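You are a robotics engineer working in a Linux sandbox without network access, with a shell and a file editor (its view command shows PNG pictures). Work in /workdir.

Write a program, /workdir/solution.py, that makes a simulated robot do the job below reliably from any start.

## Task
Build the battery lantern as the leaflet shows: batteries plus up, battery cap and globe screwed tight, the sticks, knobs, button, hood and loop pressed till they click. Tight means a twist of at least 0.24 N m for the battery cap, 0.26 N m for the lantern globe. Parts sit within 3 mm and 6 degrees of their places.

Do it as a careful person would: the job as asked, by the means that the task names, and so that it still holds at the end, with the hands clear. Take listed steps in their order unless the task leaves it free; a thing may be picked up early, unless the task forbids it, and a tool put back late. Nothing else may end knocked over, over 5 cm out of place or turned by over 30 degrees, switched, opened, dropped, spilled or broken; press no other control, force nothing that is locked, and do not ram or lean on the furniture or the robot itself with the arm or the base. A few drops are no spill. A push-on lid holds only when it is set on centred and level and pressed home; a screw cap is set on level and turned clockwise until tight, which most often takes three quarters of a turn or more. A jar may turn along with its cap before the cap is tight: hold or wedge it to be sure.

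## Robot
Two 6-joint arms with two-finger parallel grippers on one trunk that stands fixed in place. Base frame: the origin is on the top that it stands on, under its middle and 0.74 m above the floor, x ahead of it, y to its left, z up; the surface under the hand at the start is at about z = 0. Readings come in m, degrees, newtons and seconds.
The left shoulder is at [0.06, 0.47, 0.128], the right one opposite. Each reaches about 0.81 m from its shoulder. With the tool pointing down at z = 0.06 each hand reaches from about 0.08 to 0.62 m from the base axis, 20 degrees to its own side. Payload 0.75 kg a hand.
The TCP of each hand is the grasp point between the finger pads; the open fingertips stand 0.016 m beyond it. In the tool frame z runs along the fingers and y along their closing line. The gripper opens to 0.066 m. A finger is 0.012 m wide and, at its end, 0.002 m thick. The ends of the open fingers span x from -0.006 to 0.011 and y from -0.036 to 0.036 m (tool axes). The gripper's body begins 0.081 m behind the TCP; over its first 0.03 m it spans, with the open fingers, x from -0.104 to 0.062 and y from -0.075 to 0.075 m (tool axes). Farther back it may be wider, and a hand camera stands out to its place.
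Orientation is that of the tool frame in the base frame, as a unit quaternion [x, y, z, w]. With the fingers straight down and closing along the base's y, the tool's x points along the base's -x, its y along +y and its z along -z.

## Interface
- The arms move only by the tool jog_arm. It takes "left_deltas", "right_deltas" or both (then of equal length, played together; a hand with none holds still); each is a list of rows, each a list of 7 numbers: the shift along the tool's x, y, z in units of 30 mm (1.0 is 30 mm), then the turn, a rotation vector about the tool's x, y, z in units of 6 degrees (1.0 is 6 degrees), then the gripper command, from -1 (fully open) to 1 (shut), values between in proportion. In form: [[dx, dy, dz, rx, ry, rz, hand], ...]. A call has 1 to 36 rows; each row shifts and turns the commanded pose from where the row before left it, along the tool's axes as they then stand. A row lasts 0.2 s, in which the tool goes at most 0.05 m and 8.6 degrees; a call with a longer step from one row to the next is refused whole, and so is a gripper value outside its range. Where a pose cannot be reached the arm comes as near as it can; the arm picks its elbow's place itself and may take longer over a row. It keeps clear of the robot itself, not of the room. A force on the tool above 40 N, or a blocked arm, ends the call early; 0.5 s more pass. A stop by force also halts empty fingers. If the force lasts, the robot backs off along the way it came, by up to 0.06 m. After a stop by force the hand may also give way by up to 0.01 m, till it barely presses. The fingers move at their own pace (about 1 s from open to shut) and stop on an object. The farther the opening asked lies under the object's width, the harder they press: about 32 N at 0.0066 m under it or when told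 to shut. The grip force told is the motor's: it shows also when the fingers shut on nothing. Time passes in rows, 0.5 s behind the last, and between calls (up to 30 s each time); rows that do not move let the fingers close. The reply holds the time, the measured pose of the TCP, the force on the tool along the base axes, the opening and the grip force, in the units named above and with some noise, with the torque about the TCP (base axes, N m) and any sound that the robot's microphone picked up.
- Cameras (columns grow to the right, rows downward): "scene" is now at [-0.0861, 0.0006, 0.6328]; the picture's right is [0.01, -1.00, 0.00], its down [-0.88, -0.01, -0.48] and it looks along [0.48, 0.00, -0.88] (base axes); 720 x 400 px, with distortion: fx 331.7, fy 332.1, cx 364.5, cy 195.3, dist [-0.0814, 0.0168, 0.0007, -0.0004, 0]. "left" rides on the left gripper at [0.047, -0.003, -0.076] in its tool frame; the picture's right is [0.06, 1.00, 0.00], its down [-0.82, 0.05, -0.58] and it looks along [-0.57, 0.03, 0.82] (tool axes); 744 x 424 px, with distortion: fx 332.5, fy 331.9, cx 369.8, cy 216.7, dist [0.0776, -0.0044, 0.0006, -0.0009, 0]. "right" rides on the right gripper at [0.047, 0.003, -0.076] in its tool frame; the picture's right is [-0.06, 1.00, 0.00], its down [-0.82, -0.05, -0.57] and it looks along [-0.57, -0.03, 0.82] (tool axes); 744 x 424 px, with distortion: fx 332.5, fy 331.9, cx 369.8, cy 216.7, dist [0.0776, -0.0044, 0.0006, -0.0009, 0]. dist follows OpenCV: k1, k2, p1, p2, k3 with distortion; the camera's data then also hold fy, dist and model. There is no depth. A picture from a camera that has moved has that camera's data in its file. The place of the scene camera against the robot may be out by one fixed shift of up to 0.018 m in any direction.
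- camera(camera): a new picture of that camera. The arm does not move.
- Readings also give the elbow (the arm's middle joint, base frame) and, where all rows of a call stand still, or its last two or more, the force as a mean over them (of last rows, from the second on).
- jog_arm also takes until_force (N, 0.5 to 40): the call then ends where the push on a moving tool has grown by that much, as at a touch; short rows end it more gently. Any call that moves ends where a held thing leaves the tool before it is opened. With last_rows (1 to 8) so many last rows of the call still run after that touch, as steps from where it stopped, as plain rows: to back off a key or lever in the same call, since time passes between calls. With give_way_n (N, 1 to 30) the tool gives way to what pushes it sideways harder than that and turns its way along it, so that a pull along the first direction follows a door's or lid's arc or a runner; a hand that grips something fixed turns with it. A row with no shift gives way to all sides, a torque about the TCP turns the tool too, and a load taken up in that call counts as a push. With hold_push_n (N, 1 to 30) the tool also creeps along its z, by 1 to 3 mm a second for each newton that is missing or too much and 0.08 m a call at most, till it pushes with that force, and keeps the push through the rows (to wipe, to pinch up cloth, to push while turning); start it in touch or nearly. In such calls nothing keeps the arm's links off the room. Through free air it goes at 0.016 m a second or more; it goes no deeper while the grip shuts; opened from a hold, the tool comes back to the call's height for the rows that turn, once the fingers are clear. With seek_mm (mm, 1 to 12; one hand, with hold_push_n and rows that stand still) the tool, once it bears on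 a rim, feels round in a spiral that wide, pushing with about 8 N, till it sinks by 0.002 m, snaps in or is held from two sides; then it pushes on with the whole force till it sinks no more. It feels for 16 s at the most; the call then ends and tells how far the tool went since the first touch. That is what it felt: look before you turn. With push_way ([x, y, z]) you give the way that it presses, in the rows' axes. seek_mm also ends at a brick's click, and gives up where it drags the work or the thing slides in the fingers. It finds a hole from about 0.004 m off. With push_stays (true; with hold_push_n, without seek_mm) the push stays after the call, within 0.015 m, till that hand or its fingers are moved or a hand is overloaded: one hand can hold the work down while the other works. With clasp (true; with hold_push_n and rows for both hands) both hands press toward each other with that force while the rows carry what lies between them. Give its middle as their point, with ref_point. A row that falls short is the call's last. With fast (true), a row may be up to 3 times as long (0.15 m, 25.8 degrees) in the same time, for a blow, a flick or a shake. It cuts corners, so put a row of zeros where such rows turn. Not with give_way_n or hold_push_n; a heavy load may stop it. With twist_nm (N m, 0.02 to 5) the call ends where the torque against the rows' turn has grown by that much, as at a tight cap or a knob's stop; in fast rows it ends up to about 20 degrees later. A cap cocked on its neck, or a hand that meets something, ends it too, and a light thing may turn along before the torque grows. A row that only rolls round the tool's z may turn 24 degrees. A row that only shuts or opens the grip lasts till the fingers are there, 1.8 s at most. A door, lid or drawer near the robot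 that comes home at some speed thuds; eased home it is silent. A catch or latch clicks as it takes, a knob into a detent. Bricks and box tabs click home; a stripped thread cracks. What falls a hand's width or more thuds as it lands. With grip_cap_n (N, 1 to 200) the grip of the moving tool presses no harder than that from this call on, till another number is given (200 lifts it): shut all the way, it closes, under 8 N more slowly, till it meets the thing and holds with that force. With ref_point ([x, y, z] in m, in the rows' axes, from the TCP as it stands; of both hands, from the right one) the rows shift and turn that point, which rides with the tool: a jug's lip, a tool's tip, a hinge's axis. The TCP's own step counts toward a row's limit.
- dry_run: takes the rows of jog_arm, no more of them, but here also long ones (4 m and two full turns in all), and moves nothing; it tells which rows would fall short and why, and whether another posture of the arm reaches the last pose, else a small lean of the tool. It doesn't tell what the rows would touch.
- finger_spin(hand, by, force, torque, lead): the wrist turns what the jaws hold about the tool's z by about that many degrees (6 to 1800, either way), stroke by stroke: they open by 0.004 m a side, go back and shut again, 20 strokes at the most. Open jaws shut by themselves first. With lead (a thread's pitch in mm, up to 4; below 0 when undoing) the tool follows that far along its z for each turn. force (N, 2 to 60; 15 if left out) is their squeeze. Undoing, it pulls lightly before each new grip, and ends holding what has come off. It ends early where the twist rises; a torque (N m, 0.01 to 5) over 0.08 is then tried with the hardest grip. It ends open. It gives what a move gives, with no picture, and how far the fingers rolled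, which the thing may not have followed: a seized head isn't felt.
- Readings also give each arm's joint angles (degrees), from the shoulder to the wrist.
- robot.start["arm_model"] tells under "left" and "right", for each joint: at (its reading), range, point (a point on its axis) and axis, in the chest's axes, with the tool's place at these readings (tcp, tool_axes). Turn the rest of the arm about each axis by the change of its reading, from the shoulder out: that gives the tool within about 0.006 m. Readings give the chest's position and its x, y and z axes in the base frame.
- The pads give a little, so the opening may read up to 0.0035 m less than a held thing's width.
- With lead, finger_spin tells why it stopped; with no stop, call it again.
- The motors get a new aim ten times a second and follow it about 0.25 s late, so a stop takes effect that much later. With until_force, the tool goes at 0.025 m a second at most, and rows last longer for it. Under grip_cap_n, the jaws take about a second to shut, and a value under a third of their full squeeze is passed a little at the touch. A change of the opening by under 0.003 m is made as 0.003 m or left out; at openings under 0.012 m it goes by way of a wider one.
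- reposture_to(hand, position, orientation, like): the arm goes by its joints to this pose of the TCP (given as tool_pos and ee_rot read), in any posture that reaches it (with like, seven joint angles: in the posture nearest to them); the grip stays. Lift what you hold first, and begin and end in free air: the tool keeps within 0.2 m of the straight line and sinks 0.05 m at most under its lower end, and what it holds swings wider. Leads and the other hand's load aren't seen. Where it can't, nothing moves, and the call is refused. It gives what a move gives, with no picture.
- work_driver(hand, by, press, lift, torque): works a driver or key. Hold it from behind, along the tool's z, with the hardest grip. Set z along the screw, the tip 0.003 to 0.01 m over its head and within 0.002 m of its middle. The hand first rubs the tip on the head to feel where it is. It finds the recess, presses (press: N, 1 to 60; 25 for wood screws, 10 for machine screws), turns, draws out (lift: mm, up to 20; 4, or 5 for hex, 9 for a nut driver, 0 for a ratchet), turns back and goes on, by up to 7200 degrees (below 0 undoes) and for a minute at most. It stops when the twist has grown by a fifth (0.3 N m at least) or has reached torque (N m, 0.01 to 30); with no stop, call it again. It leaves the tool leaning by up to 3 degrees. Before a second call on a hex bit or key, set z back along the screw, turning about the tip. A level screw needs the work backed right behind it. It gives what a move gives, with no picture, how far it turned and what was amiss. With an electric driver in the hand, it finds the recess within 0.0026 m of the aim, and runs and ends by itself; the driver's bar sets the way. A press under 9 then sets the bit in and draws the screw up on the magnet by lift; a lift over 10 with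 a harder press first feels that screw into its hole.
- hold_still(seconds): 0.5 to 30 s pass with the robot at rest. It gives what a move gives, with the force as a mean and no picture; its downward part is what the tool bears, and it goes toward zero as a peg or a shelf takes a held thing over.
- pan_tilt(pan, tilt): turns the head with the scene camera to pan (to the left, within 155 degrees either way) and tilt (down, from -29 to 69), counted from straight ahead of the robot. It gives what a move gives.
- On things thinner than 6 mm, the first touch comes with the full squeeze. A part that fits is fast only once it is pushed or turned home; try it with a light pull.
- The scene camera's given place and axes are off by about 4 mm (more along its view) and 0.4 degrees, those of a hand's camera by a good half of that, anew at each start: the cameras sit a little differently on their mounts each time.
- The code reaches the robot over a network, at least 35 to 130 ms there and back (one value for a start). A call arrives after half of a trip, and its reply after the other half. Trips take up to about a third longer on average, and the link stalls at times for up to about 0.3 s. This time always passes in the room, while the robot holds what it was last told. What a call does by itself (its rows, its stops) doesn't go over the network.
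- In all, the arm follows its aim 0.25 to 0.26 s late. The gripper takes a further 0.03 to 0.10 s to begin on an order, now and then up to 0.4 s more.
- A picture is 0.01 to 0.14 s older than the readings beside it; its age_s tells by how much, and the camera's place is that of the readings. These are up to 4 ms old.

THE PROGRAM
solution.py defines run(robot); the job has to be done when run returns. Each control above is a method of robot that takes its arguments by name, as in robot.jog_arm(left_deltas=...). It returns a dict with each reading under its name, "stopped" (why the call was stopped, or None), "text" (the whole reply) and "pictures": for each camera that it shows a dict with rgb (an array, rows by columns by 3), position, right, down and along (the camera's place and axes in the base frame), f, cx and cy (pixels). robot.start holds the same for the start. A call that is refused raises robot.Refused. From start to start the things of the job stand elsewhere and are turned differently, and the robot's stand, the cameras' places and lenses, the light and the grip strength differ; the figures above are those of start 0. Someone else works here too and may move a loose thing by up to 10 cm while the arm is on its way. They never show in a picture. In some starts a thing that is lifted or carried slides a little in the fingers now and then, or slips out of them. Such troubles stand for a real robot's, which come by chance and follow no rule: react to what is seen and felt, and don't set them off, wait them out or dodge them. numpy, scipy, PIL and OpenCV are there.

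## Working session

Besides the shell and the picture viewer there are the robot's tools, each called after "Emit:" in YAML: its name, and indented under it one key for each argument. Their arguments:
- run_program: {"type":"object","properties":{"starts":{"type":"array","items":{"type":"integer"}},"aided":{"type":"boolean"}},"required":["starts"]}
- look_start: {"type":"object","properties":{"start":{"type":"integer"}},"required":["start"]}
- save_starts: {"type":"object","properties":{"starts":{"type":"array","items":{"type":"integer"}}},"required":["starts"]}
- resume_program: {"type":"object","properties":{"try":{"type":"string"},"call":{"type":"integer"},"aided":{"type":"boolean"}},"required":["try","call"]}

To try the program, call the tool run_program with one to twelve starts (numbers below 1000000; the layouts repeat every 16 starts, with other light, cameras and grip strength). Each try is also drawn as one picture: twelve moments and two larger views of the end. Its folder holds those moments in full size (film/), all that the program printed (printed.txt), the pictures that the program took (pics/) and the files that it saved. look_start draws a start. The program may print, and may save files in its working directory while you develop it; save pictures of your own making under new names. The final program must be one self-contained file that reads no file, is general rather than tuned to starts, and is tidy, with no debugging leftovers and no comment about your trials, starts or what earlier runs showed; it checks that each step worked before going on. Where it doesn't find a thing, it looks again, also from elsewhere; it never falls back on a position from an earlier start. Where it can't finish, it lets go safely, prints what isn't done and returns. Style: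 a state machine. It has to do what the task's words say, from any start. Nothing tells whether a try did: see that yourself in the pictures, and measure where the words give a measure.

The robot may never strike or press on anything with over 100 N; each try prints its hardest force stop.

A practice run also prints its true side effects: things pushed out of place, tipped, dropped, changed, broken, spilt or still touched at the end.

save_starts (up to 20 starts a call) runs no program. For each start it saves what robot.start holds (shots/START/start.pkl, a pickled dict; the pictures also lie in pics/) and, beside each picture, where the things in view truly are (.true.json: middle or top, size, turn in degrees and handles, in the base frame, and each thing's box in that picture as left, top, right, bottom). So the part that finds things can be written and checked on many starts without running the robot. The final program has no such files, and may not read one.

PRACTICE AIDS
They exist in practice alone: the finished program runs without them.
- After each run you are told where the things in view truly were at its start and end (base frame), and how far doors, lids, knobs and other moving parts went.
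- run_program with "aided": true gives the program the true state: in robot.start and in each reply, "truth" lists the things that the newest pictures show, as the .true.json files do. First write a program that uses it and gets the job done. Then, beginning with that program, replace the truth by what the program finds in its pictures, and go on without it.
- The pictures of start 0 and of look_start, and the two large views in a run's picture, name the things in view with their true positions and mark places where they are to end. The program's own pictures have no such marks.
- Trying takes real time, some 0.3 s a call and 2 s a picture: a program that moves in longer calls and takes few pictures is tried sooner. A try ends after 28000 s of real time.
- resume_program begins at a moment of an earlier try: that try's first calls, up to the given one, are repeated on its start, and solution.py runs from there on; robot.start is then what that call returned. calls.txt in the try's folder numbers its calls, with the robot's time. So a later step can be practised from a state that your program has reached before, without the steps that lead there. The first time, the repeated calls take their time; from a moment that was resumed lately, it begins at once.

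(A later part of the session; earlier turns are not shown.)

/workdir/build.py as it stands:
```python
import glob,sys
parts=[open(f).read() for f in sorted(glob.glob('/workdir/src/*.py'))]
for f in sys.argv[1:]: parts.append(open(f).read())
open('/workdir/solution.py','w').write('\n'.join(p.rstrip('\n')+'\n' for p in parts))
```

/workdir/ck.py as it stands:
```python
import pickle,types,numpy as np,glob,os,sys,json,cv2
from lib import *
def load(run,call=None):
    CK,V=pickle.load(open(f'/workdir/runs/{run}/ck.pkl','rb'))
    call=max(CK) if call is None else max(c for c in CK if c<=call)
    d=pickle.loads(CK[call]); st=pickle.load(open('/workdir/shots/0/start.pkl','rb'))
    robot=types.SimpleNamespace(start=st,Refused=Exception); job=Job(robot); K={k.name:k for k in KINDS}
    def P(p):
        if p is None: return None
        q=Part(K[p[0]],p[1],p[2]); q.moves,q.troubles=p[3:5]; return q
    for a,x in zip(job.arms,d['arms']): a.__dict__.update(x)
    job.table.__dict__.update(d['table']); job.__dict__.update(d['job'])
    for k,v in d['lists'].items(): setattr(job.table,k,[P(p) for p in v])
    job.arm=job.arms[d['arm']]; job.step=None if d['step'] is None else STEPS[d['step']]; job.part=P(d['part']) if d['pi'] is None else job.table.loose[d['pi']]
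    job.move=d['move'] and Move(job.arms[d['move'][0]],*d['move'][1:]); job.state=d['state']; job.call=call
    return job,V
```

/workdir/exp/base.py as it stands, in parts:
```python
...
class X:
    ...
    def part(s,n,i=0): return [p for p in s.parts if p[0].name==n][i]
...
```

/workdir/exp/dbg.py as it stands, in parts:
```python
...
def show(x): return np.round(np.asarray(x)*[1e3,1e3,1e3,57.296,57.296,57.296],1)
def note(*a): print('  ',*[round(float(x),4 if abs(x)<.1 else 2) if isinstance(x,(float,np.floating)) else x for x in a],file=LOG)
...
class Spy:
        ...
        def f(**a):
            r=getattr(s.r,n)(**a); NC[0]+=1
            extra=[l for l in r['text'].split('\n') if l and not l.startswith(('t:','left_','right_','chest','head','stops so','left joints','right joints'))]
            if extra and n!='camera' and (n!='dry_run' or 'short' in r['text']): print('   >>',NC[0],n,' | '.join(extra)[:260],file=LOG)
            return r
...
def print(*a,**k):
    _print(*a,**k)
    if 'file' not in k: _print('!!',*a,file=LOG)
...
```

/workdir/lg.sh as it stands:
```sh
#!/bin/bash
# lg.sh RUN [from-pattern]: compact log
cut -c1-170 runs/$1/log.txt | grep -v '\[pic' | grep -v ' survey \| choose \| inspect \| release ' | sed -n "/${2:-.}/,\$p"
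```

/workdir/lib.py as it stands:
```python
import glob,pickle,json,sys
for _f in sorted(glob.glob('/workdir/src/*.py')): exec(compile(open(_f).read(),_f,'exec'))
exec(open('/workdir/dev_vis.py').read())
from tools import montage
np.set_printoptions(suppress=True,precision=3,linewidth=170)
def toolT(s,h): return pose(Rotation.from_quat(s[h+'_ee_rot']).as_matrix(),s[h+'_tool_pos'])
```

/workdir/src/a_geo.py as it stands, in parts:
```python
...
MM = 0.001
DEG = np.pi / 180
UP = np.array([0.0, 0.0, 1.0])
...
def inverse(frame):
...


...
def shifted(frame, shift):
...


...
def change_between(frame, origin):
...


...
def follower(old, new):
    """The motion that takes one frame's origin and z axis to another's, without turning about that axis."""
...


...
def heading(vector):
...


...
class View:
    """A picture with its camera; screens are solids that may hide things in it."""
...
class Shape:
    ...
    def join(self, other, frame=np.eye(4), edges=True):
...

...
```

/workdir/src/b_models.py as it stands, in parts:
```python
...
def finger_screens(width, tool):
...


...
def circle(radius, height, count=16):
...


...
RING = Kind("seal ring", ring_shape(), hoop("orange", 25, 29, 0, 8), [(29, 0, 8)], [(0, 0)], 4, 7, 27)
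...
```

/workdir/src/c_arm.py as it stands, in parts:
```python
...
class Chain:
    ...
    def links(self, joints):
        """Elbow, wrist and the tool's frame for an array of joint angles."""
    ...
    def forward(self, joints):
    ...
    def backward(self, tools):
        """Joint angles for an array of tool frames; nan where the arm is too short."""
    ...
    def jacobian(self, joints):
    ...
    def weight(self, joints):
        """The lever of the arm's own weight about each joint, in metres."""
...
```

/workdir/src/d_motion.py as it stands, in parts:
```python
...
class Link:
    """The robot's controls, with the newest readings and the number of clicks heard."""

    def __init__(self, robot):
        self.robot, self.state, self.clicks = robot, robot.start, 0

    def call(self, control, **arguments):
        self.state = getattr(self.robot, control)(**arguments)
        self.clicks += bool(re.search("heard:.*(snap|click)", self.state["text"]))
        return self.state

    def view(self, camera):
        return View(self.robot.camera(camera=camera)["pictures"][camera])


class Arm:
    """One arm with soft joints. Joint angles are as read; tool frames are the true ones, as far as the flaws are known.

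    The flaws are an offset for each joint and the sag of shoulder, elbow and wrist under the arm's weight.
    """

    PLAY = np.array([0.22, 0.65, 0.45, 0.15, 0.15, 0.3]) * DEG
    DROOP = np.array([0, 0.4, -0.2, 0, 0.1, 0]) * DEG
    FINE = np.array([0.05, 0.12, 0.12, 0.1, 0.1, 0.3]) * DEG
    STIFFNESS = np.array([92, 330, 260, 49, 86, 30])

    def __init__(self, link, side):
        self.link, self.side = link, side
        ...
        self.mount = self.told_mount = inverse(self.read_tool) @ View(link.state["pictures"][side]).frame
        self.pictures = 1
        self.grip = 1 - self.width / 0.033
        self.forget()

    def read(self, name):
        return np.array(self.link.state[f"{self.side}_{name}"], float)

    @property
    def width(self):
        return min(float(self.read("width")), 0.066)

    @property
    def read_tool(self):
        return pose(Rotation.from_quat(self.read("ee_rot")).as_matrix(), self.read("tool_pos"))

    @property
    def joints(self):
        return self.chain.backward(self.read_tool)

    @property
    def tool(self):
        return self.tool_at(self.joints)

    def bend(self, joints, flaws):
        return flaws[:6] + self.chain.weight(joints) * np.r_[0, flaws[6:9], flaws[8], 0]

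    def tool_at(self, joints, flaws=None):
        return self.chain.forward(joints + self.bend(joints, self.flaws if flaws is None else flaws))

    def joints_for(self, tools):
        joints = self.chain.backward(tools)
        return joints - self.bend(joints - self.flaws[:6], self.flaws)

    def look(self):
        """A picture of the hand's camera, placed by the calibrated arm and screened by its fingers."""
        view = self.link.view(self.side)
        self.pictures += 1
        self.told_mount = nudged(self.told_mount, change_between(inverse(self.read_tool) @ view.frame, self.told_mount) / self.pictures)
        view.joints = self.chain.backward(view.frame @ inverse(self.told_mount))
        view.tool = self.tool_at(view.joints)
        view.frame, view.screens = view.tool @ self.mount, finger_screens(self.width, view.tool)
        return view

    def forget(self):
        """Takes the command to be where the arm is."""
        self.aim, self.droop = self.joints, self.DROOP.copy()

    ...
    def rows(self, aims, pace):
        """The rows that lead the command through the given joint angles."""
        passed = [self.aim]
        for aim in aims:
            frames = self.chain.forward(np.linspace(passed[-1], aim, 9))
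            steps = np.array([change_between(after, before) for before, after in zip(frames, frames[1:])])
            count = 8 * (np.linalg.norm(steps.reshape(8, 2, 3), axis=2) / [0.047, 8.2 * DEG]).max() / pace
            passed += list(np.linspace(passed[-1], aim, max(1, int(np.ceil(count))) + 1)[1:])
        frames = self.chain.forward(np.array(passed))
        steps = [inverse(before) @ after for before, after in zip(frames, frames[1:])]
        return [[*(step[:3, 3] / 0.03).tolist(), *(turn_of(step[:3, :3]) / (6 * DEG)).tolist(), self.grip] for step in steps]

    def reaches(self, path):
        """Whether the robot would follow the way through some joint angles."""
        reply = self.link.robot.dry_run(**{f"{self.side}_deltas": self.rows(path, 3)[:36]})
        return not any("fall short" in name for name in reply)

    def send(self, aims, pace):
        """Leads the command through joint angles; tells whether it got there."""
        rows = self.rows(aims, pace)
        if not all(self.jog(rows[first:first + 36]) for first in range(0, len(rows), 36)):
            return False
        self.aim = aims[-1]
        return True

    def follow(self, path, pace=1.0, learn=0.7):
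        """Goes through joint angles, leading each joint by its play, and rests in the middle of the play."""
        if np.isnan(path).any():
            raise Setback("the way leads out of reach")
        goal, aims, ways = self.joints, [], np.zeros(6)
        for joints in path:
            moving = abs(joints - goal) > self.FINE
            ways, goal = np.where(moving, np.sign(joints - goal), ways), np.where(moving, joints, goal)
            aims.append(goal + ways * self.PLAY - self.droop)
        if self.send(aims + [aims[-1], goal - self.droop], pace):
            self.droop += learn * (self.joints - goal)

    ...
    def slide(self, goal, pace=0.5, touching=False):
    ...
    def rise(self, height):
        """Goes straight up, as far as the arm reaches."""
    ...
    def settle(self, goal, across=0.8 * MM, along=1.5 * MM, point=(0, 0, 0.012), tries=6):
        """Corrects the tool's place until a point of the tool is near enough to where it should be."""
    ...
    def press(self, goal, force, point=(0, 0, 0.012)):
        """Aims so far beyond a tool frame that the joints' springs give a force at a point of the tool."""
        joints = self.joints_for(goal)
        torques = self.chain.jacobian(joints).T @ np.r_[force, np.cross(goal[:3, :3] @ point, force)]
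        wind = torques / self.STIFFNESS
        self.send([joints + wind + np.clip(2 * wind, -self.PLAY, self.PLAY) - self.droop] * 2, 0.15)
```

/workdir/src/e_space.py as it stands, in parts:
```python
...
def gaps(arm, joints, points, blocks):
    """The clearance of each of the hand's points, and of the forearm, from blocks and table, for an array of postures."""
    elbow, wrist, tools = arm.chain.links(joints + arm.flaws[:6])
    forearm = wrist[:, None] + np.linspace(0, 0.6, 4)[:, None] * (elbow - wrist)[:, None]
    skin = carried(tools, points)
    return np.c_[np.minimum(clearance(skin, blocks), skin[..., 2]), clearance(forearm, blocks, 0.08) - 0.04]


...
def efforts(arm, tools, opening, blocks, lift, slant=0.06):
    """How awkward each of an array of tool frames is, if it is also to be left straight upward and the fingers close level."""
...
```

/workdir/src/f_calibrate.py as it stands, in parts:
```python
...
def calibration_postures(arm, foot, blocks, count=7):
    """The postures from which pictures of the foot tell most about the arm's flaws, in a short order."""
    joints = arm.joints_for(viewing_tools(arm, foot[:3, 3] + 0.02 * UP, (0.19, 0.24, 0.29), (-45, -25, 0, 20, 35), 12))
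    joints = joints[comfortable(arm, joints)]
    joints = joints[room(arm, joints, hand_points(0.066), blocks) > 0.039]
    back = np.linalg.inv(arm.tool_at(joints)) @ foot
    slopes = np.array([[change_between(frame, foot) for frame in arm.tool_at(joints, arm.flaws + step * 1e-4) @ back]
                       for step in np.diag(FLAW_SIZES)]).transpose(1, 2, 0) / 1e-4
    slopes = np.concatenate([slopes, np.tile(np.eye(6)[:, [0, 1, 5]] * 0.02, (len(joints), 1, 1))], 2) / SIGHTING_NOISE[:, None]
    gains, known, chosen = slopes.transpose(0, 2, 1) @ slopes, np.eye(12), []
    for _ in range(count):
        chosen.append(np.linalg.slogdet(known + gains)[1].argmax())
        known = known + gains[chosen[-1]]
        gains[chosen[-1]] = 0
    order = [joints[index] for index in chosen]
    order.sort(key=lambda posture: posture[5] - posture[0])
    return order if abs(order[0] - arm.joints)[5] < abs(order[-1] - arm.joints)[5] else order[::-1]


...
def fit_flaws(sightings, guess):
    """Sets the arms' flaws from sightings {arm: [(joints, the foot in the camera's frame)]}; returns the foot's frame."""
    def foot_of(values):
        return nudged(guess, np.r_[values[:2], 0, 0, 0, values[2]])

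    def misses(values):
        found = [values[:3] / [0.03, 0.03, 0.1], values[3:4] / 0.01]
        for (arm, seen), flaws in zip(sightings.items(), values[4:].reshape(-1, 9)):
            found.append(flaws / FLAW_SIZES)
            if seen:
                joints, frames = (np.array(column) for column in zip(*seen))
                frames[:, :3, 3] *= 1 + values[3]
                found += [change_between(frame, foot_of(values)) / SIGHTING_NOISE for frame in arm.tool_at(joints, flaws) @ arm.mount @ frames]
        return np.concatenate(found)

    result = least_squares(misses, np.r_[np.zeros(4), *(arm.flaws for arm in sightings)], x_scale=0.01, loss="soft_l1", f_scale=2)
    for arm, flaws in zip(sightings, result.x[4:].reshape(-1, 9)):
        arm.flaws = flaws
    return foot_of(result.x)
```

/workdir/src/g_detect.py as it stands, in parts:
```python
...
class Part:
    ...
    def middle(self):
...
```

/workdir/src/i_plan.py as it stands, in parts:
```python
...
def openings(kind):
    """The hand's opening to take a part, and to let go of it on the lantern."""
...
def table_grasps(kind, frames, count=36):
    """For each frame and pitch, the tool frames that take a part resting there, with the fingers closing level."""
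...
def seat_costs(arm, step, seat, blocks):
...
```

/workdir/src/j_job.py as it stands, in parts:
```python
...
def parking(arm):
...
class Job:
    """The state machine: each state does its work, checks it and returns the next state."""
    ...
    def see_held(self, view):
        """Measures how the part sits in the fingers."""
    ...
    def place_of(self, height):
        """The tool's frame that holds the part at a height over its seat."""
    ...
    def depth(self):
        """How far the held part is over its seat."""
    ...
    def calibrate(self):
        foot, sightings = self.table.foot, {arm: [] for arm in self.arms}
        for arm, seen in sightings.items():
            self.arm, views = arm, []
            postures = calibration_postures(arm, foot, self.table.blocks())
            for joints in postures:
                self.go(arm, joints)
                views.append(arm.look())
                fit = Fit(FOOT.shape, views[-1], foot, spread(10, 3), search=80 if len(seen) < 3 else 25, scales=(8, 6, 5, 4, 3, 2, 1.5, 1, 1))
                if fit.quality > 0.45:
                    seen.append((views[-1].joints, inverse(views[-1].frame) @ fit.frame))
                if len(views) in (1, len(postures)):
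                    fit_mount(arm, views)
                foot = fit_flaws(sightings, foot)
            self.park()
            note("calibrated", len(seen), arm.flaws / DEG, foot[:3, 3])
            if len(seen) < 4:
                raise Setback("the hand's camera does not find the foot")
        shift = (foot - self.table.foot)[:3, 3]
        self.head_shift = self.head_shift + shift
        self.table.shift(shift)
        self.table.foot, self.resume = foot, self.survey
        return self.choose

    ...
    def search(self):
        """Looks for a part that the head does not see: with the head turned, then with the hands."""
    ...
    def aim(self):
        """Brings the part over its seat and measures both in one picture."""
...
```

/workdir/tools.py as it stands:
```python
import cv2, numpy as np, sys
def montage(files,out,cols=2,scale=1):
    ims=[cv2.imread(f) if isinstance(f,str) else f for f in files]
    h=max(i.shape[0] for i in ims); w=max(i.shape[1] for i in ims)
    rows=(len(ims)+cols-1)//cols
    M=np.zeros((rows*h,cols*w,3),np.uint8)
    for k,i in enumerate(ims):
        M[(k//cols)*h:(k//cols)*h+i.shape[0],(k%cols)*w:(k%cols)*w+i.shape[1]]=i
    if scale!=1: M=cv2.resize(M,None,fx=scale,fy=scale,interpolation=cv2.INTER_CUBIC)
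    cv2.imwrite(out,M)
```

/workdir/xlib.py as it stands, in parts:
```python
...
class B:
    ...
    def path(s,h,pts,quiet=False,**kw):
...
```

```bash
cd /workdir && cat > t33.py <<'E'
from ck import *
job,V=load('024_start19',369); t=job.table
print([(p.kind.name,p.middle.round(3),p.lying) for p in t.loose]); print(t.clutter, [(f[:3,3],heading(f[:3,0])/DEG,h) for f,h in t.leaflets])
blocks=t.blocks(job.part)
for arm in job.arms: print(arm.side, seat_costs(arm,job.step,job.seat,blocks).round(1))
tools=table_grasps(RING,job.part.frame[None])[0]
for arm in job.arms: print(arm.side, efforts(arm,tools,openings(RING)[0],blocks,0.05).min(1).round(1))
job,V=load('024_start16',325); t=job.table; print(job.step.kind.name);blocks=t.blocks(job.part)
for arm in job.arms: print(arm.side, seat_costs(arm,job.step,job.seat,blocks).round(1))
E
python t33.py; ./lg.sh 024_start19 | grep -B12 -A8 'leads out of' | cut -c1-130; python - <<'E'
from tools import montage
import cv2
d='/workdir/runs/024_start18/pics/'
montage([d+'226_left.png',d+'230_left.png',d+'235_left.png',d+'259_left.png'],'/workdir/tmp/m.png',2,0.7)
E
grep -n "pic\|plan left\|take\|!!" runs/024_start18/log.txt | sed -n '62,100p' | cut -c1-100 | tr '\n' ';'
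```

```text
[('led stick', array([0.403, 0.17 , 0.044]), np.False_), ('led stick', array([0.403, 0.218, 0.044]), np.False_), ('led stick', array([0.403, 0.266, 0.044]), np.False_), ('hood', array([ 0.181, -0.362,  0.018]), np.False_), ('globe', array([0.127, 0.012, 0.028]), np.True_), ('seal ring', array([ 0.152, -0.268,  0.004]), np.False_), ('reflector cap', array([ 0.332, -0.324,  0.01 ]), np.False_), ('carry loop', array([0.454, 0.08 , 0.006]), np.True_)]
[(array([0.34 , 0.571, 0.   ]), 0.02136029303073883), (array([0.339, 0.525, 0.   ]), 0.01930938847362995), (array([0.326, 0.154, 0.   ]), 0.015232746489346027), (array([0.338, 0.481, 0.   ]), 0.019516494125127792), (array([0.285, 0.565, 0.   ]), 0.014864819124341011), (array([0.285, 0.519, 0.   ]), 0.015364343300461769), (array([0.286, 0.479, 0.   ]), 0.01870107091963291)] [(array([ 0.529, -0.029,  0.   ]), np.float64(1.9001107452852555), np.float64(0.21111608470813226)), (array([0.472, 0.639, 0.   ]), np.float64(0.0), np.float64(0.07099997997283936))]
left [inf inf inf inf inf 4.4 inf inf inf inf inf inf]
right [inf inf inf inf inf inf inf inf inf inf inf inf]
left [inf inf inf inf inf inf inf inf inf inf inf inf]
right [inf inf inf 5.4 4.1 3.3 4.  5.1 inf inf inf inf]
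seal ring
left [inf inf inf inf inf inf inf inf inf inf inf inf]
right [23.2 15.3  7.3  4.1  2.6  2.1  2.9  3.8  4.8  5.8  6.8  8.5]
   measured 0.56 65 [-0.4  0.3  1.9 -0.5 -0.9 -0.2]
195 t=308 cpu=65 plan battery
   plan left pitch 0.0 cost 0.63 at [0.18 0.13 0.02] False None
196 t=308 cpu=66 take battery
   hover 0.73 96 [ 0.1 -0.4 -0.3  0.1 -0.1 -0.6] [176.31 125.25  -0.53]
   at grasp [ 0.1 -0.1 -0.7  0.1 -0.1 -0.1] [ 0.36  0.12  0.1   0.6   0.1  -0.06]
   width 0.0128
   held 0.88 76 [ 0.3 -0.2 -0.3  0.2 -0.1  0. ]
203 t=318 cpu=66 aim battery
   held 0.5 73 [-17.7   0.1  -9.6  -0.  -22.7   0.1]
   seat 0.71 384 [ 0.6 -0.6 -0.7 -0.  -0.2  0. ] [0.05 0.07 0.16]
207 t=323 cpu=68 insert battery
!! Setback in insert: the way leads out of reach
207 t=323 cpu=68 recover battery
208 t=326 cpu=68 put_down battery
   put down [ 1.1 -0.   3.4 -0.5 -0.1 -0. ] [0.2  0.02 0.02]
218 t=347 cpu=72 plan battery
   plan left pitch -90.0 cost 69.9 at [0.2  0.01 0.  ] True [0.06 0.09 0.01]
219 t=347 cpu=75 take battery
   hover 0.82 64 [-0.2  0.2  1.3  0.  -0.  -0. ] [204.05  37.41   6.48]
   at grasp [-0.3 -0.3  1.3 -0.2  0.1  0.3] [ 0.06  0.78 -0.39  0.71  0.47 -0.26]
196:   plan left pitch 90.0 cost 25.05 at [0.49 0.34 0.  ] True [0.1  0.04 0.01];197:240 t=362 cpu=80 take battery;198:   [pic 244 ];202:!! Setback in take: the fingers missed the battery;206:   [pic 255 ];208:   plan left pitch 90.0 cost 25.04 at [0.5  0.34 0.  ] True [0.1  0.04 0.01];209:256 t=386 cpu=88 take battery;210:   [pic 260 ];214:!! Setback in take: the fingers missed the battery;218:   [pic 271 ];220:   plan left pitch 90.0 cost 25.05 at [0.5  0.34 0.  ] True [0.1  0.04 0.01];221:272 t=411 cpu=96 take battery;222:   [pic 276 ];226:!! Setback in take: the fingers missed the battery;230:   [pic 288 ];232:   plan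 left pitch 90.0 cost 25.05 at [0.5  0.34 0.  ] True [0.1  0.04 0.01];233:289 t=437 cpu=103 take battery;234:   [pic 291 ];238:!! Setback in take: the fingers missed the battery;242:   [pic 302 ];244:   plan left pitch -65.0 cost 16.31 at [0.55 0.38 0.01] True [ 0.14 -0.1   0.  ];245:303 t=461 cpu=112 take battery;246:   [pic 306 ];250:   [pic 310 ];254:!! Setback in put_down: stopped in row 7 (left hand): the held thing left the tool; the commande;258:!! Setback in survey: stopped in row 17 (left hand): the arm was blocked; the commanded pose is ;368:   [pic 425 ];394:   [pic 454 ];404:   [pic 467 ];406:   [pic 471 ];408:   [pic 475 ];410:   [pic 479 ];412:   [pic 483 ];414:   [pic 487 ];416:   [pic 491 ];417:!! Setback in search: no battery is to be seen;487:   [pic 569 ];513:   [pic 598 ];523:   [pic 611 ];
```

```bash
cd /workdir && cat >> ck.py <<'E'
def picfile(run,call):
    """the file of the picture taken by a call"""
    lines=[l.split() for l in open(f'/workdir/runs/{run}/calls.txt')]
    cams=[int(l[0]) for l in lines if l[-1]=='camera']
    fs=sorted(glob.glob(f'/workdir/runs/{run}/pics/*.png'),key=lambda f:int(os.path.basename(f).split('_')[0]))[3:]
    return fs[cams.index(call)]
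def view_of(run,call,V=None):
    f=picfile(run,call); j=json.load(open(f[:-4]+'.json')); j['rgb']=cv2.imread(f)[...,::-1]; v=View(j)
    for x in V or []:
        if x['call']==call: v.frame,v.tool=x['frame'],x['tool']; v.screens=finger_screens(x['width'],v.tool); v.opening=x['width']
    return v
def pics(run,calls,out='/workdir/tmp/m.png',cols=2,scale=0.7,box=None):
    ims=[cv2.imread(picfile(run,c)) for c in calls]
    ims=[(255*(i/255.)**0.7).astype(np.uint8) for i in ims]
    if box: ims=[i[box[1]:box[3],box[0]:box[2]] for i in ims]
    montage(ims,out,cols,scale)
E
grep -n "pic" runs/024_start19/log.txt | tr '\n' ' ' | cut -c1-900; echo; sed -n '/^222 t/,/^232 t/p' runs/024_start18/log.txt | cut -c1-100;  sed -n '/^155 t/,/^200 t/p' runs/024_start18/log.txt | cut -c1-130 | head -50; grep -n -B12 "held thing left" runs/024_start18/log.txt | head -16 | cut -c1-150
```

```text
4:   [pic 7 ] 5:   [pic 9 ] 6:   [pic 11 ] 7:   [pic 13 ] 8:   [pic 15 ] 9:   [pic 17 ] 10:   [pic 19 ] 12:   [pic 22 ] 13:   [pic 24 ] 14:   [pic 26 ] 15:   [pic 28 ] 16:   [pic 30 ] 17:   [pic 32 ] 18:   [pic 34 ] 23:   [pic 39 ] 27:   [pic 44 ] 31:   [pic 50 ] 34:   [pic 54 ] 47:   [pic 68 ] 53:   [pic 73 ] 57:   [pic 78 ] 61:   [pic 85 ] 64:   [pic 88 ] 74:   [pic 97 ] 80:   [pic 102 ] 84:   [pic 105 ] 88:   [pic 112 ] 91:   [pic 115 ] 104:   [pic 132 ] 110:   [pic 137 ] 114:   [pic 141 ] 118:   [pic 146 ] 121:   [pic 149 ] 129:   [pic 157 ] 135:   [pic 162 ] 139:   [pic 165 ] 143:   [pic 172 ] 146:   [pic 176 ] 154:   [pic 190 ] 160:   [pic 195 ] 164:   [pic 199 ] 168:   [pic 203 ] 171:   [pic 207 ] 181:   [pic 218 ] 185:   [pic 222 ] 189:   [pic 229 ] 195:   [pic 239 ] 199:   [pic 242 ] 203:   [pic 246 ] 209:   [pic 256 ] 213:   [pic 260 ] 217:   [pic 267 ] 220:   [pic 271 ] 229:  

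222 t=335 cpu=70 plan battery
   plan left pitch 90.0 cost 25.06 at [0.49 0.34 0.01] True [0.1  0.04 0.01]
223 t=335 cpu=72 take battery
   [pic 226 ]
   hover 0.64 98 [ 0.4  0.  -0.3 -0.2 -0.6 -0.1] [516.72 333.83   5.61]
   at grasp [-0.6 -0.   0.5 -0.1 -0.   0. ] [-0.39  0.64  0.46  0.2   0.15 -0.1 ]
   width 0.0
!! Setback in take: the fingers missed the battery
232 t=350 cpu=73 recover battery
155 t=250 cpu=57 take battery
   [pic 158 ]
   hover 0.77 98 [-0.6 -0.2  0.3 -0.   0.   0. ] [430.59  -0.25   0.07]
   at grasp [ 0.2 -0.1  0.   0.2  0.1 -0. ] [ 0.04  0.7  -1.45  0.66  0.63 -0.28]
   width 0.0127
   [pic 165 ]
   held 0.89 78 [-0.5 -0.   0.   0.   0.1 -0.8]
165 t=262 cpu=58 aim battery
   [pic 168 ]
   held 0.8 78 [-0.4  0.   0.2  0.  -0.6 -0.1]
   seat 0.93 259 [ 0.5 -0.4 -0.4  0.  -0.2 -0.2] [0.07 0.12 0.21]
168 t=265 cpu=58 insert battery
   over seat [ 1.8 -1.  38.8 -0.4 -0.4  0.1] [-0.08  0.67 -0.17  0.88 -0.38 -0.35]
   set on 0 [0.3 0.1 0.6 0.1 0.1 0.1] [ 1.4 -1.4  5.6]
177 t=277 cpu=58 release battery
180 t=281 cpu=58 verify battery
   [pic 182 ]
   seat 0.83 325 [ 0.9 -0.5 -0.5 -0.  -0.1 -0.1] [0.06 0.08 0.14]
   measured 0.67 64 [ 0.3  0.4  0.6 -0.7 -0.4 -0.1]
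182 t=282 cpu=59 choose battery
182 t=282 cpu=60 survey battery
184 t=288 cpu=61 inspect battery
   [pic 187 ]
187 t=292 cpu=63 plan battery
   >> 188 dry_run left hand would fall short: row 4 (row 4: the arm would meet the robot's body; short by 0.045 m and 0.0 degrees;
   >> 189 dry_run left hand would fall short: row 2 (row 2: the arm would meet the robot's body; short by 0.051 m and 0.0 degrees;
   >> 190 dry_run left hand would fall short: row 2 (row 2: the arm would meet the robot's body; short by 0.049 m and 0.0 degrees;
   >> 191 dry_run left hand would fall short: row 4 (row 4: the arm would meet the robot's body; short by 0.019 m and 0.0 degrees;
   plan left pitch 10.0 cost 4.19 at [0.18 0.47 0.02] False None
192 t=292 cpu=63 take battery
   >> 193 jog_arm left hand out of reach, approached as far as the arm can: row 1 (row 1: the arm would meet the robot's body; sho
   [pic 195 ]
   hover 0.52 96 [ 0.4 -0.5 -0.2  0.1  0.   0. ] [183.11 472.99  -1.68]
   at grasp [-0.7 -0.5  0.3 -0.1  0.4 -0.1] [-0.05 -0.14  0.01  0.09  0.11  0.26]
   width 0.0127
   [pic 199 ]
   held 0.82 63 [-0.   0.1 -0.3 -0.   0.  -0. ]
199 t=302 cpu=64 aim battery
   [pic 203 ]
   held 0.67 66 [ 0.9  0.2 -0.  -0.   1.2 -1.3]
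   seat 0.68 272 [ 0.9 -0.1 -0.7  0.   0.1 -0.1] [0.2  0.08 0.28]
203 t=308 cpu=64 insert battery
   over seat [-1.   1.2 38.5  0.1  0.1  0.1] [-0.54  0.81  0.59  0.47  0.13 -0.02]
   set on 0 [ 0.2  0.1 -1.4  0.1 -0.3  0.3] [ 0.7 -1.1  5.6]
212 t=320 cpu=65 release battery
215 t=323 cpu=65 verify battery
   [pic 217 ]
   seat 0.75 337 [ 0.6  0.1 -0.7  0.1  0.2  0.2] [0.08 0.06 0.17]
   measured 0.61 85 [-0.1  0.2  3.1  0.2 -0.4 -0. ]
217 t=325 cpu=65 choose battery
110-132 t=218 cpu=50 inspect battery
111-   [pic 135 ]
112-135 t=222 cpu=51 plan battery
113-   plan left pitch -0.0 cost 0.0126 at [0.48 0.4  0.02] False None
114-136 t=222 cpu=52 take battery
115-   [pic 139 ]
116-   hover 0.64 96 [ 0.1 -0.1 -0.1  0.1  0.   0.5] [484.45 403.65  -0.42]
117-   at grasp [ 1.  -0.4  2.1 -0.2 -0.4  0. ] [ 0.04  0.4  -0.21 -0.63  0.02  0.11]
118-   width 0.0127
119-   [pic 146 ]
120-   held 0.88 74 [ 0.7  0.1  0.3  0.   0.2 -0. ]
121-146 t=234 cpu=53 aim battery
122:   >> 147 jog_arm heard: thud | stopped in row 8 (left hand): the held thing left the tool; the commanded pose is now the measured one
123:!! Setback in aim: stopped in row 8 (left hand): the held thing left the tool; the commanded pose is now the measured one
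--
241-299 t=452 cpu=106 inspect battery
```

```bash
cd /workdir && cat > t34.py <<'E'
from ck import *
a=[cv2.imread(picfile('024_start19',c)) for c in (203,207)]+[cv2.imread(picfile('024_start18',c)) for c in (226,306,310,146)]
montage([(255*(i[20:380,170:600]/255.)**0.7).astype(np.uint8) for i in a],'tmp/m.png',3,0.9)
E
python t34.py; grep -n "^31[0-6] " runs/024_start18/calls.txt; grep '>> 31[46]' runs/024_start18/log.txt | cut -c1-400; ls runs/024_start18
```

```text
310:310 471.5 s camera
311:311 474.2 s jog_arm
312:312 475.2 s jog_arm
313:313 476.9 s jog_arm
314:314 481.5 s jog_arm
315:315 482.5 s jog_arm
316:316 483.3 s jog_arm
   >> 314 jog_arm stopped in row 17 (left hand): the arm was blocked; the commanded pose is now the measured one
   >> 316 jog_arm left hand out of reach, approached as far as the arm can: row 1 (row 1: joint 3, 5 at its end (1 is at the shoulder); short by 0.02 m and 1.0 degrees)
calls.txt
ck.pkl
film
film.png
log.txt
pics
printed.txt
solution.py
```

View /workdir/tmp/m.png

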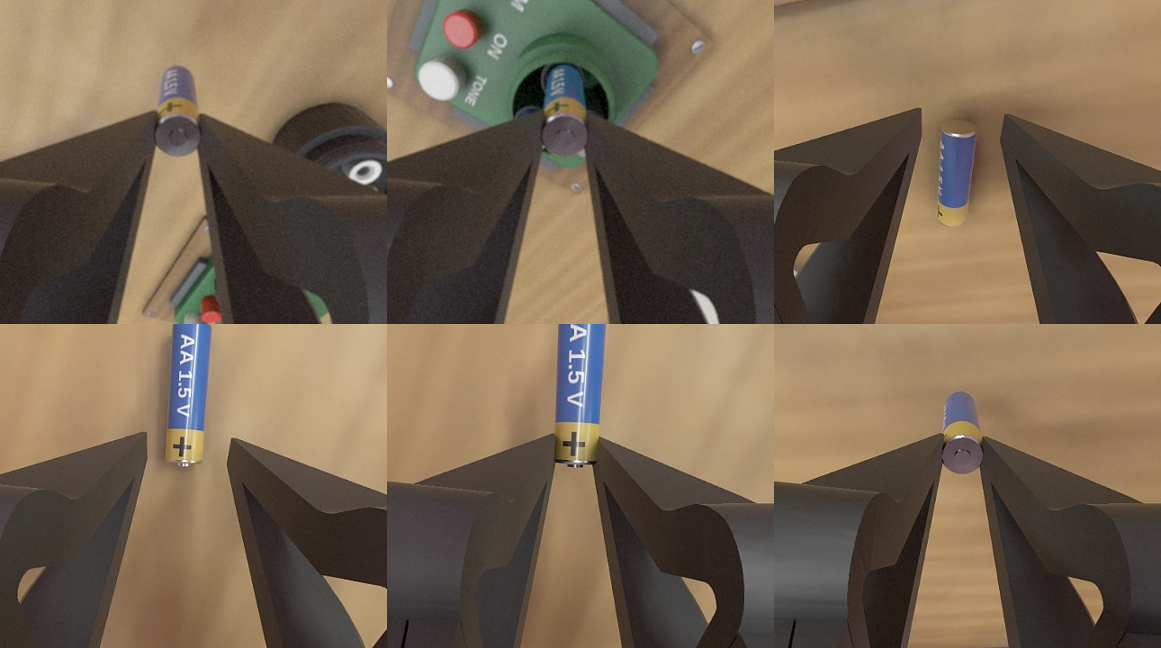

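```bash
cd /workdir && cat > t35.py <<'E'
from ck import *
for c in (310,311,313,314,316):
    job,V=load('024_start18',c); print(job.call,job.state,(job.arms[0].aim/DEG).round(0), job.arms[0].chain.forward(job.arms[0].aim)[:3,3])
print(job.arms[0].chain.limits/DEG, job.arms[0].chain.crook/DEG, parking(job.arms[0])/DEG)
E
python t35.py; ls runs/024_start18/film; python - <<'E'
from tools import montage
import glob
f=sorted(glob.glob('/workdir/runs/024_start18/film/*'))
montage([f[8],f[9]],'/workdir/tmp/m.png',2,0.7)
E
```

```text
310 put_down [  3.  27.  89. -28.  60. -91.] [0.547 0.412 0.059]
311 recover [   1.   24.   49.  -25.  100. -106.] [0.542 0.398 0.29 ]
313 survey [   1.   35.   17.  -29.  118. -116.] [0.541 0.398 0.343]
314 recover [ 11.  33.  22.  -1. 117.   9.] [0.538 0.563 0.328]
315 survey [ 11.  33.  22.  -1. 117.   9.] [0.538 0.563 0.328]
[[-175.  175.]
 [-104.   70.]
 [   2.  178.]
 [-175.  175.]
 [-105.  126.]
 [-175.  175.]] 11.233063192581232 [ 11.293 -21.788 109.519   0.481  91.343  10.378]
00_0s.png
01_51s.png
02_95s.png
03_133s.png
04_205s.png
05_257s.png
06_355s.png
07_426s.png
08_483s.png
09_517s.png
10_585s.png
11_663s.png
```

View /workdir/tmp/m.png

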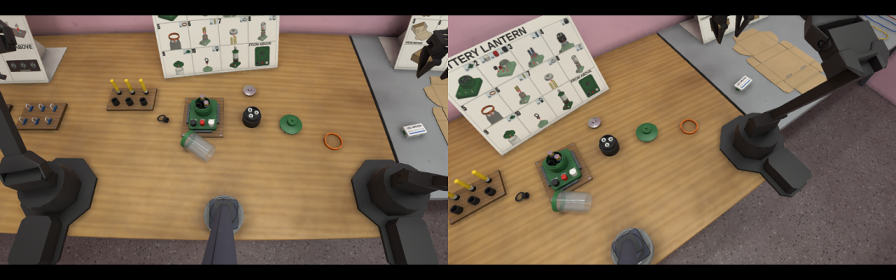

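```bash
cd /workdir && git init -q 2>/dev/null; cat > .gitignore <<'E'
runs
shots
tmp
pics
start0
__pycache__
E
git add -A >/dev/null 2>&1; git -c user.name=x -c user.email=x@x commit -qm "first full job" 2>&1 | tail -1
python - <<'E'
import re
def sub(f,a,b,n=1):
    s=open(f).read(); assert a in s,(f,a); open(f,'w').write(s.replace(a,b) if n==0 else s.replace(a,b,n))
f='src/d_motion.py'
sub(f,'''        self.clicks += bool(re.search("heard:.*(snap|click)", self.state["text"]))
''','''        for sound in re.findall("snap|click|pop", " ".join(re.findall("heard:.*", self.state["text"]))):
            self.clicks += -1 if sound == "pop" else 1
''')
sub(f,'with the newest readings and the number of clicks heard.','with the newest readings and the number of clicks heard, less those that came undone.')
sub(f,'''    """One arm with soft joints. Joint angles are as read; tool frames are the true ones, as far as the flaws are known.

    The flaws are an offset for each joint and the sag of shoulder, elbow and wrist under the arm's weight.
''','''    """One arm with soft joints. Motor angles are as read; joint angles and tool frames are the true ones, as far as the
    flaws are known: an offset for each joint, and the sag of shoulder, elbow and wrist under the arm's weight.
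''')
sub(f,'''    @property
    def joints(self):
        return self.chain.backward(self.read_tool)

    @property
    def tool(self):
        return self.tool_at(self.joints)

    def bend(self, joints, flaws):
        return flaws[:6] + self.chain.weight(joints) * np.r_[0, flaws[6:9], flaws[8], 0]

    def tool_at(self, joints, flaws=None):
        return self.chain.forward(joints + self.bend(joints, self.flaws if flaws is None else flaws))

    def joints_for(self, tools):
        joints = self.chain.backward(tools)
        return joints - self.bend(joints - self.flaws[:6], self.flaws)
''','''    @property
    def motors(self):
        return self.chain.backward(self.read_tool)

    @property
    def joints(self):
        return self.motors + self.bend(self.motors, self.flaws)

    @property
    def tool(self):
        return self.chain.forward(self.joints)

    def bend(self, motors, flaws):
        return flaws[:6] + self.chain.weight(motors) * np.r_[0, flaws[6:9], flaws[8], 0]

    def tool_at(self, motors, flaws):
        return self.chain.forward(motors + self.bend(motors, flaws))

    def motors_for(self, joints):
        return joints - self.bend(joints - self.flaws[:6], self.flaws)

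    def joints_for(self, tools):
        return self.chain.backward(tools)
''')
sub(f,'''        view.joints = self.chain.backward(view.frame @ inverse(self.told_mount))
        view.tool = self.tool_at(view.joints)
''','''        view.motors = self.chain.backward(view.frame @ inverse(self.told_mount))
        view.tool = self.tool_at(view.motors, self.flaws)
''')
sub(f,'self.aim, self.droop = self.joints, self.DROOP.copy()','self.aim, self.droop = self.motors, self.DROOP.copy()')
sub(f,'that lead the command through the given joint angles','that lead the command through the given motor angles')
sub(f,'Leads the command through joint angles','Leads the command through motor angles')
sub(f,'self.rows(path, 3)[:36]','self.rows(self.motors_for(np.array(path)), 3)[:36]')
sub(f,'''        goal, aims, ways = self.joints, [], np.zeros(6)
        for joints in path:
            moving = abs(joints - goal) > self.FINE
            ways, goal = np.where(moving, np.sign(joints - goal), ways), np.where(moving, joints, goal)
''','''        goal, aims, ways = self.motors, [], np.zeros(6)
        for motors in self.motors_for(np.array(path)):
            moving = abs(motors - goal) > self.FINE
            ways, goal = np.where(moving, np.sign(motors - goal), ways), np.where(moving, motors, goal)
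''')
sub(f,'self.droop += learn * (self.joints - goal)','self.droop += learn * (self.motors - goal)')
sub(f,'self.send([joints + wind +','self.send([self.motors_for(joints) + wind +')
f='src/e_space.py'
sub(f,'arm.chain.links(joints + arm.flaws[:6])','arm.chain.links(joints)')
f='src/f_calibrate.py'
sub(f,'np.linalg.inv(arm.tool_at(joints)) @ foot','np.linalg.inv(arm.tool_at(joints, arm.flaws)) @ foot')
sub(f,'[(joints, the foot','[(motor angles, the foot')
sub(f,'''                joints, frames = (np''','''                motors, frames = (np''')
sub(f,'arm.tool_at(joints, flaws) @ arm.mount','arm.tool_at(motors, flaws) @ arm.mount')
sub('src/j_job.py','views[-1].joints','views[-1].motors')
E
cat > ed.py <<'E'
def sub(f,a,b,n=1):
    f='/workdir/src/'+f if '/' not in f else f
    s=open(f).read(); assert a in s,(f,a); open(f,'w').write(s.replace(a,b) if n==0 else s.replace(a,b,n))
def between(f,a,b,new):
    f='/workdir/src/'+f if '/' not in f else f
    s=open(f).read(); i=s.index(a); j=s.index(b,i+1) if b else len(s); open(f,'w').write(s[:i]+new+s[j:])
E
python t33.py | tail -7
cat > exp/x1.py <<'E'
RESUME=('/workdir/runs/024_start17/ck.pkl',51)
def insert(self):
    arm, step, bottom = self.arm, self.step, self.held[:3, 3]
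    rng=np.random.default_rng(1); E=step.entry
    def st(tag): note(tag, show(change_between(arm.tool @ self.held, self.goal @ self.held)), arm.read("force"))
    def check():
        arm.rise(0.013-self.depth()); v=arm.look(); self.see_held(v); self.goal=follower(self.goal@self.held,seat)@self.goal
    seat=self.goal@self.held
    for k in range(18):
        off=np.r_[rng.normal(0,0.6*MM,2),0]
        arm.settle(shifted(self.place_of(E+2.5*MM),off),0.6*MM,1*MM,bottom,tries=3); st(f'A{k} hover')
        arm.slide(shifted(self.place_of(E-1*MM),off),0.3,touching=True); st('   1')
        arm.press(shifted(self.place_of(self.depth()-1.5*MM),off),-2*UP,bottom); st('   2')
        arm.press(shifted(self.place_of(self.depth()-2*MM),off),-2*UP,bottom); st('   3')
        arm.rise(E+3*MM-self.depth())
        if k%6==5: check()
    for k in range(8):
        off=circle(1.5*MM,0,8)[k]
        arm.settle(shifted(self.place_of(E+2.5*MM),off),0.6*MM,1*MM,bottom,tries=3); st(f'B{k} hover')
        arm.slide(shifted(self.place_of(E-1*MM),off),0.3,touching=True); st('   1')
        arm.press(shifted(self.place_of(self.depth()-1*MM),off),-2*UP,bottom); st('   2')
        base=arm.aim.copy(); J=arm.chain.jacobian(arm.joints)[:2,3:5]
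        for r in (1.5,2.5,3.5):
            aims=[base+np.r_[0,0,0,np.linalg.solve(J,p[:2]),0] for p in circle(r*MM,0,8)]
            arm.send(aims+[base],1); st(f'   r{r}')
            arm.press(shifted(self.place_of(self.depth()-1*MM),off),-2*UP,bottom); st('     p'); base=arm.aim.copy()
            if self.depth()<E-2*MM: break
        check()
    for k in range(6):
        off=circle(1.5*MM,0,6)[k]
        arm.settle(shifted(self.place_of(E+2.5*MM),off),0.6*MM,1*MM,bottom,tries=3); st(f'C{k} hover')
        t=self.link.state['t']
        self.link.call('jog_arm',left_deltas=[[0]*6+[1]]*3,hold_push_n=7,seek_mm=4,push_way=(arm.read_tool[:3,:3].T@-UP).tolist()); st(f'   seek {self.link.state["t"]-t:.1f}s')
        if self.link.clicks: break
        arm.forget(); check()
    raise SystemExit
Job.insert=insert
E
python build.py exp/dbg.py exp/x1.py
```

```text
bash: line 140: git: command not found
left [inf inf inf 4.7 2.9 2.5 3.2 4.1 5.3 inf inf inf]
right [inf inf inf 4.7 2.9 2.2 2.9 3.9 5.2 inf inf inf]
left [inf inf inf inf inf inf inf inf inf inf inf inf]
right [inf inf inf 4.8 3.6 2.8 3.5 4.6 5.9 inf inf inf]
seal ring
left [inf inf inf 4.7 2.9 2.5 3.2 4.1 5.3 inf inf inf]
right [inf inf inf 4.7 2.9 2.2 2.9 4.  5.2 inf inf inf]
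```

Emit:
resume_program:
  try: "024_start17"
  call: 51

```text
start 17: the program ran to its end; ended at 460 s after 247 calls; force stops 0; side effects: lan knob1 is still touched; picture: runs/025_start17/film.png
truly, at the start (base frame, m): battery middle [0.38, 0.312, 0.025], turned -100.0 degrees; battery middle [0.175, 0.073, 0.025], turned -27.0 degrees; battery middle [0.336, 0.098, 0.025], turned 93.0 degrees; seal ring middle [0.033, -0.105, 0.004], turned 62.0 degrees; reflector cap middle [-0.001, -0.215, 0.01], turned -52.0 degrees; battery cap middle [0.331, -0.12, 0.023], turned -119.0 degrees; led stick middle [0.307, 0.268, 0.044], turned -90.0 degrees; led stick middle [0.307, 0.22, 0.044], turned -90.0 degrees; led stick middle [0.307, 0.172, 0.044], turned -90.0 degrees; lantern globe middle [0.237, -0.23, 0.028], turned -124.0 degrees; lantern hood middle [0.415, -0.4, 0.019], turned 1.0 degrees; carry loop middle [0.13, -0.109, 0.007], turned 76.0 degrees; black knob middle [0.379, 0.194, 0.008], turned 101.0 degrees; red button middle [0.074, 0.039, 0.008], turned -100.0 degrees; white knob middle [0.028, 0.181, 0.008], turned 66.0 degrees; lantern leaflet middle [0.5, -0.06, 0.133], turned -87.0 degrees
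truly, at the end (base frame, m): battery middle [0.38, 0.312, 0.025], turned -100.0 degrees; battery middle [0.175, 0.073, 0.025], turned -27.0 degrees; seal ring middle [0.033, -0.105, 0.004], turned 62.0 degrees; reflector cap middle [-0.001, -0.215, 0.01], turned -52.0 degrees; battery cap middle [0.331, -0.12, 0.023], turned -119.0 degrees; lantern globe middle [0.237, -0.23, 0.028], turned -124.0 degrees; lantern hood middle [0.415, -0.4, 0.019], turned 1.0 degrees; carry loop middle [0.13, -0.109, 0.007], turned 76.0 degrees; black knob middle [0.175, -0.003, 0.033], turned -133.0 degrees; red button middle [0.074, 0.039, 0.008], turned -100.0 degrees; white knob middle [0.028, 0.181, 0.008], turned 66.0 degrees; lantern foot middle [0.214, -0.029, 0.03], turned -90.0 degrees; lantern leaflet middle [0.5, -0.06, 0.133], turned -87.0 degrees; led driver middle [0.165, -0.725, 0.009], turned -78.0 degrees; brown kit box left lid wing middle [0.322, -0.87, 0.002], turned to 0.0 degrees (shut 90.0, open 0.0)
truly, parts that move: brown kit box left lid wing turns from 90 (shut) to 0 (open) degrees: 0 at the start, 0 to 0 on the way, 0 at the end
```

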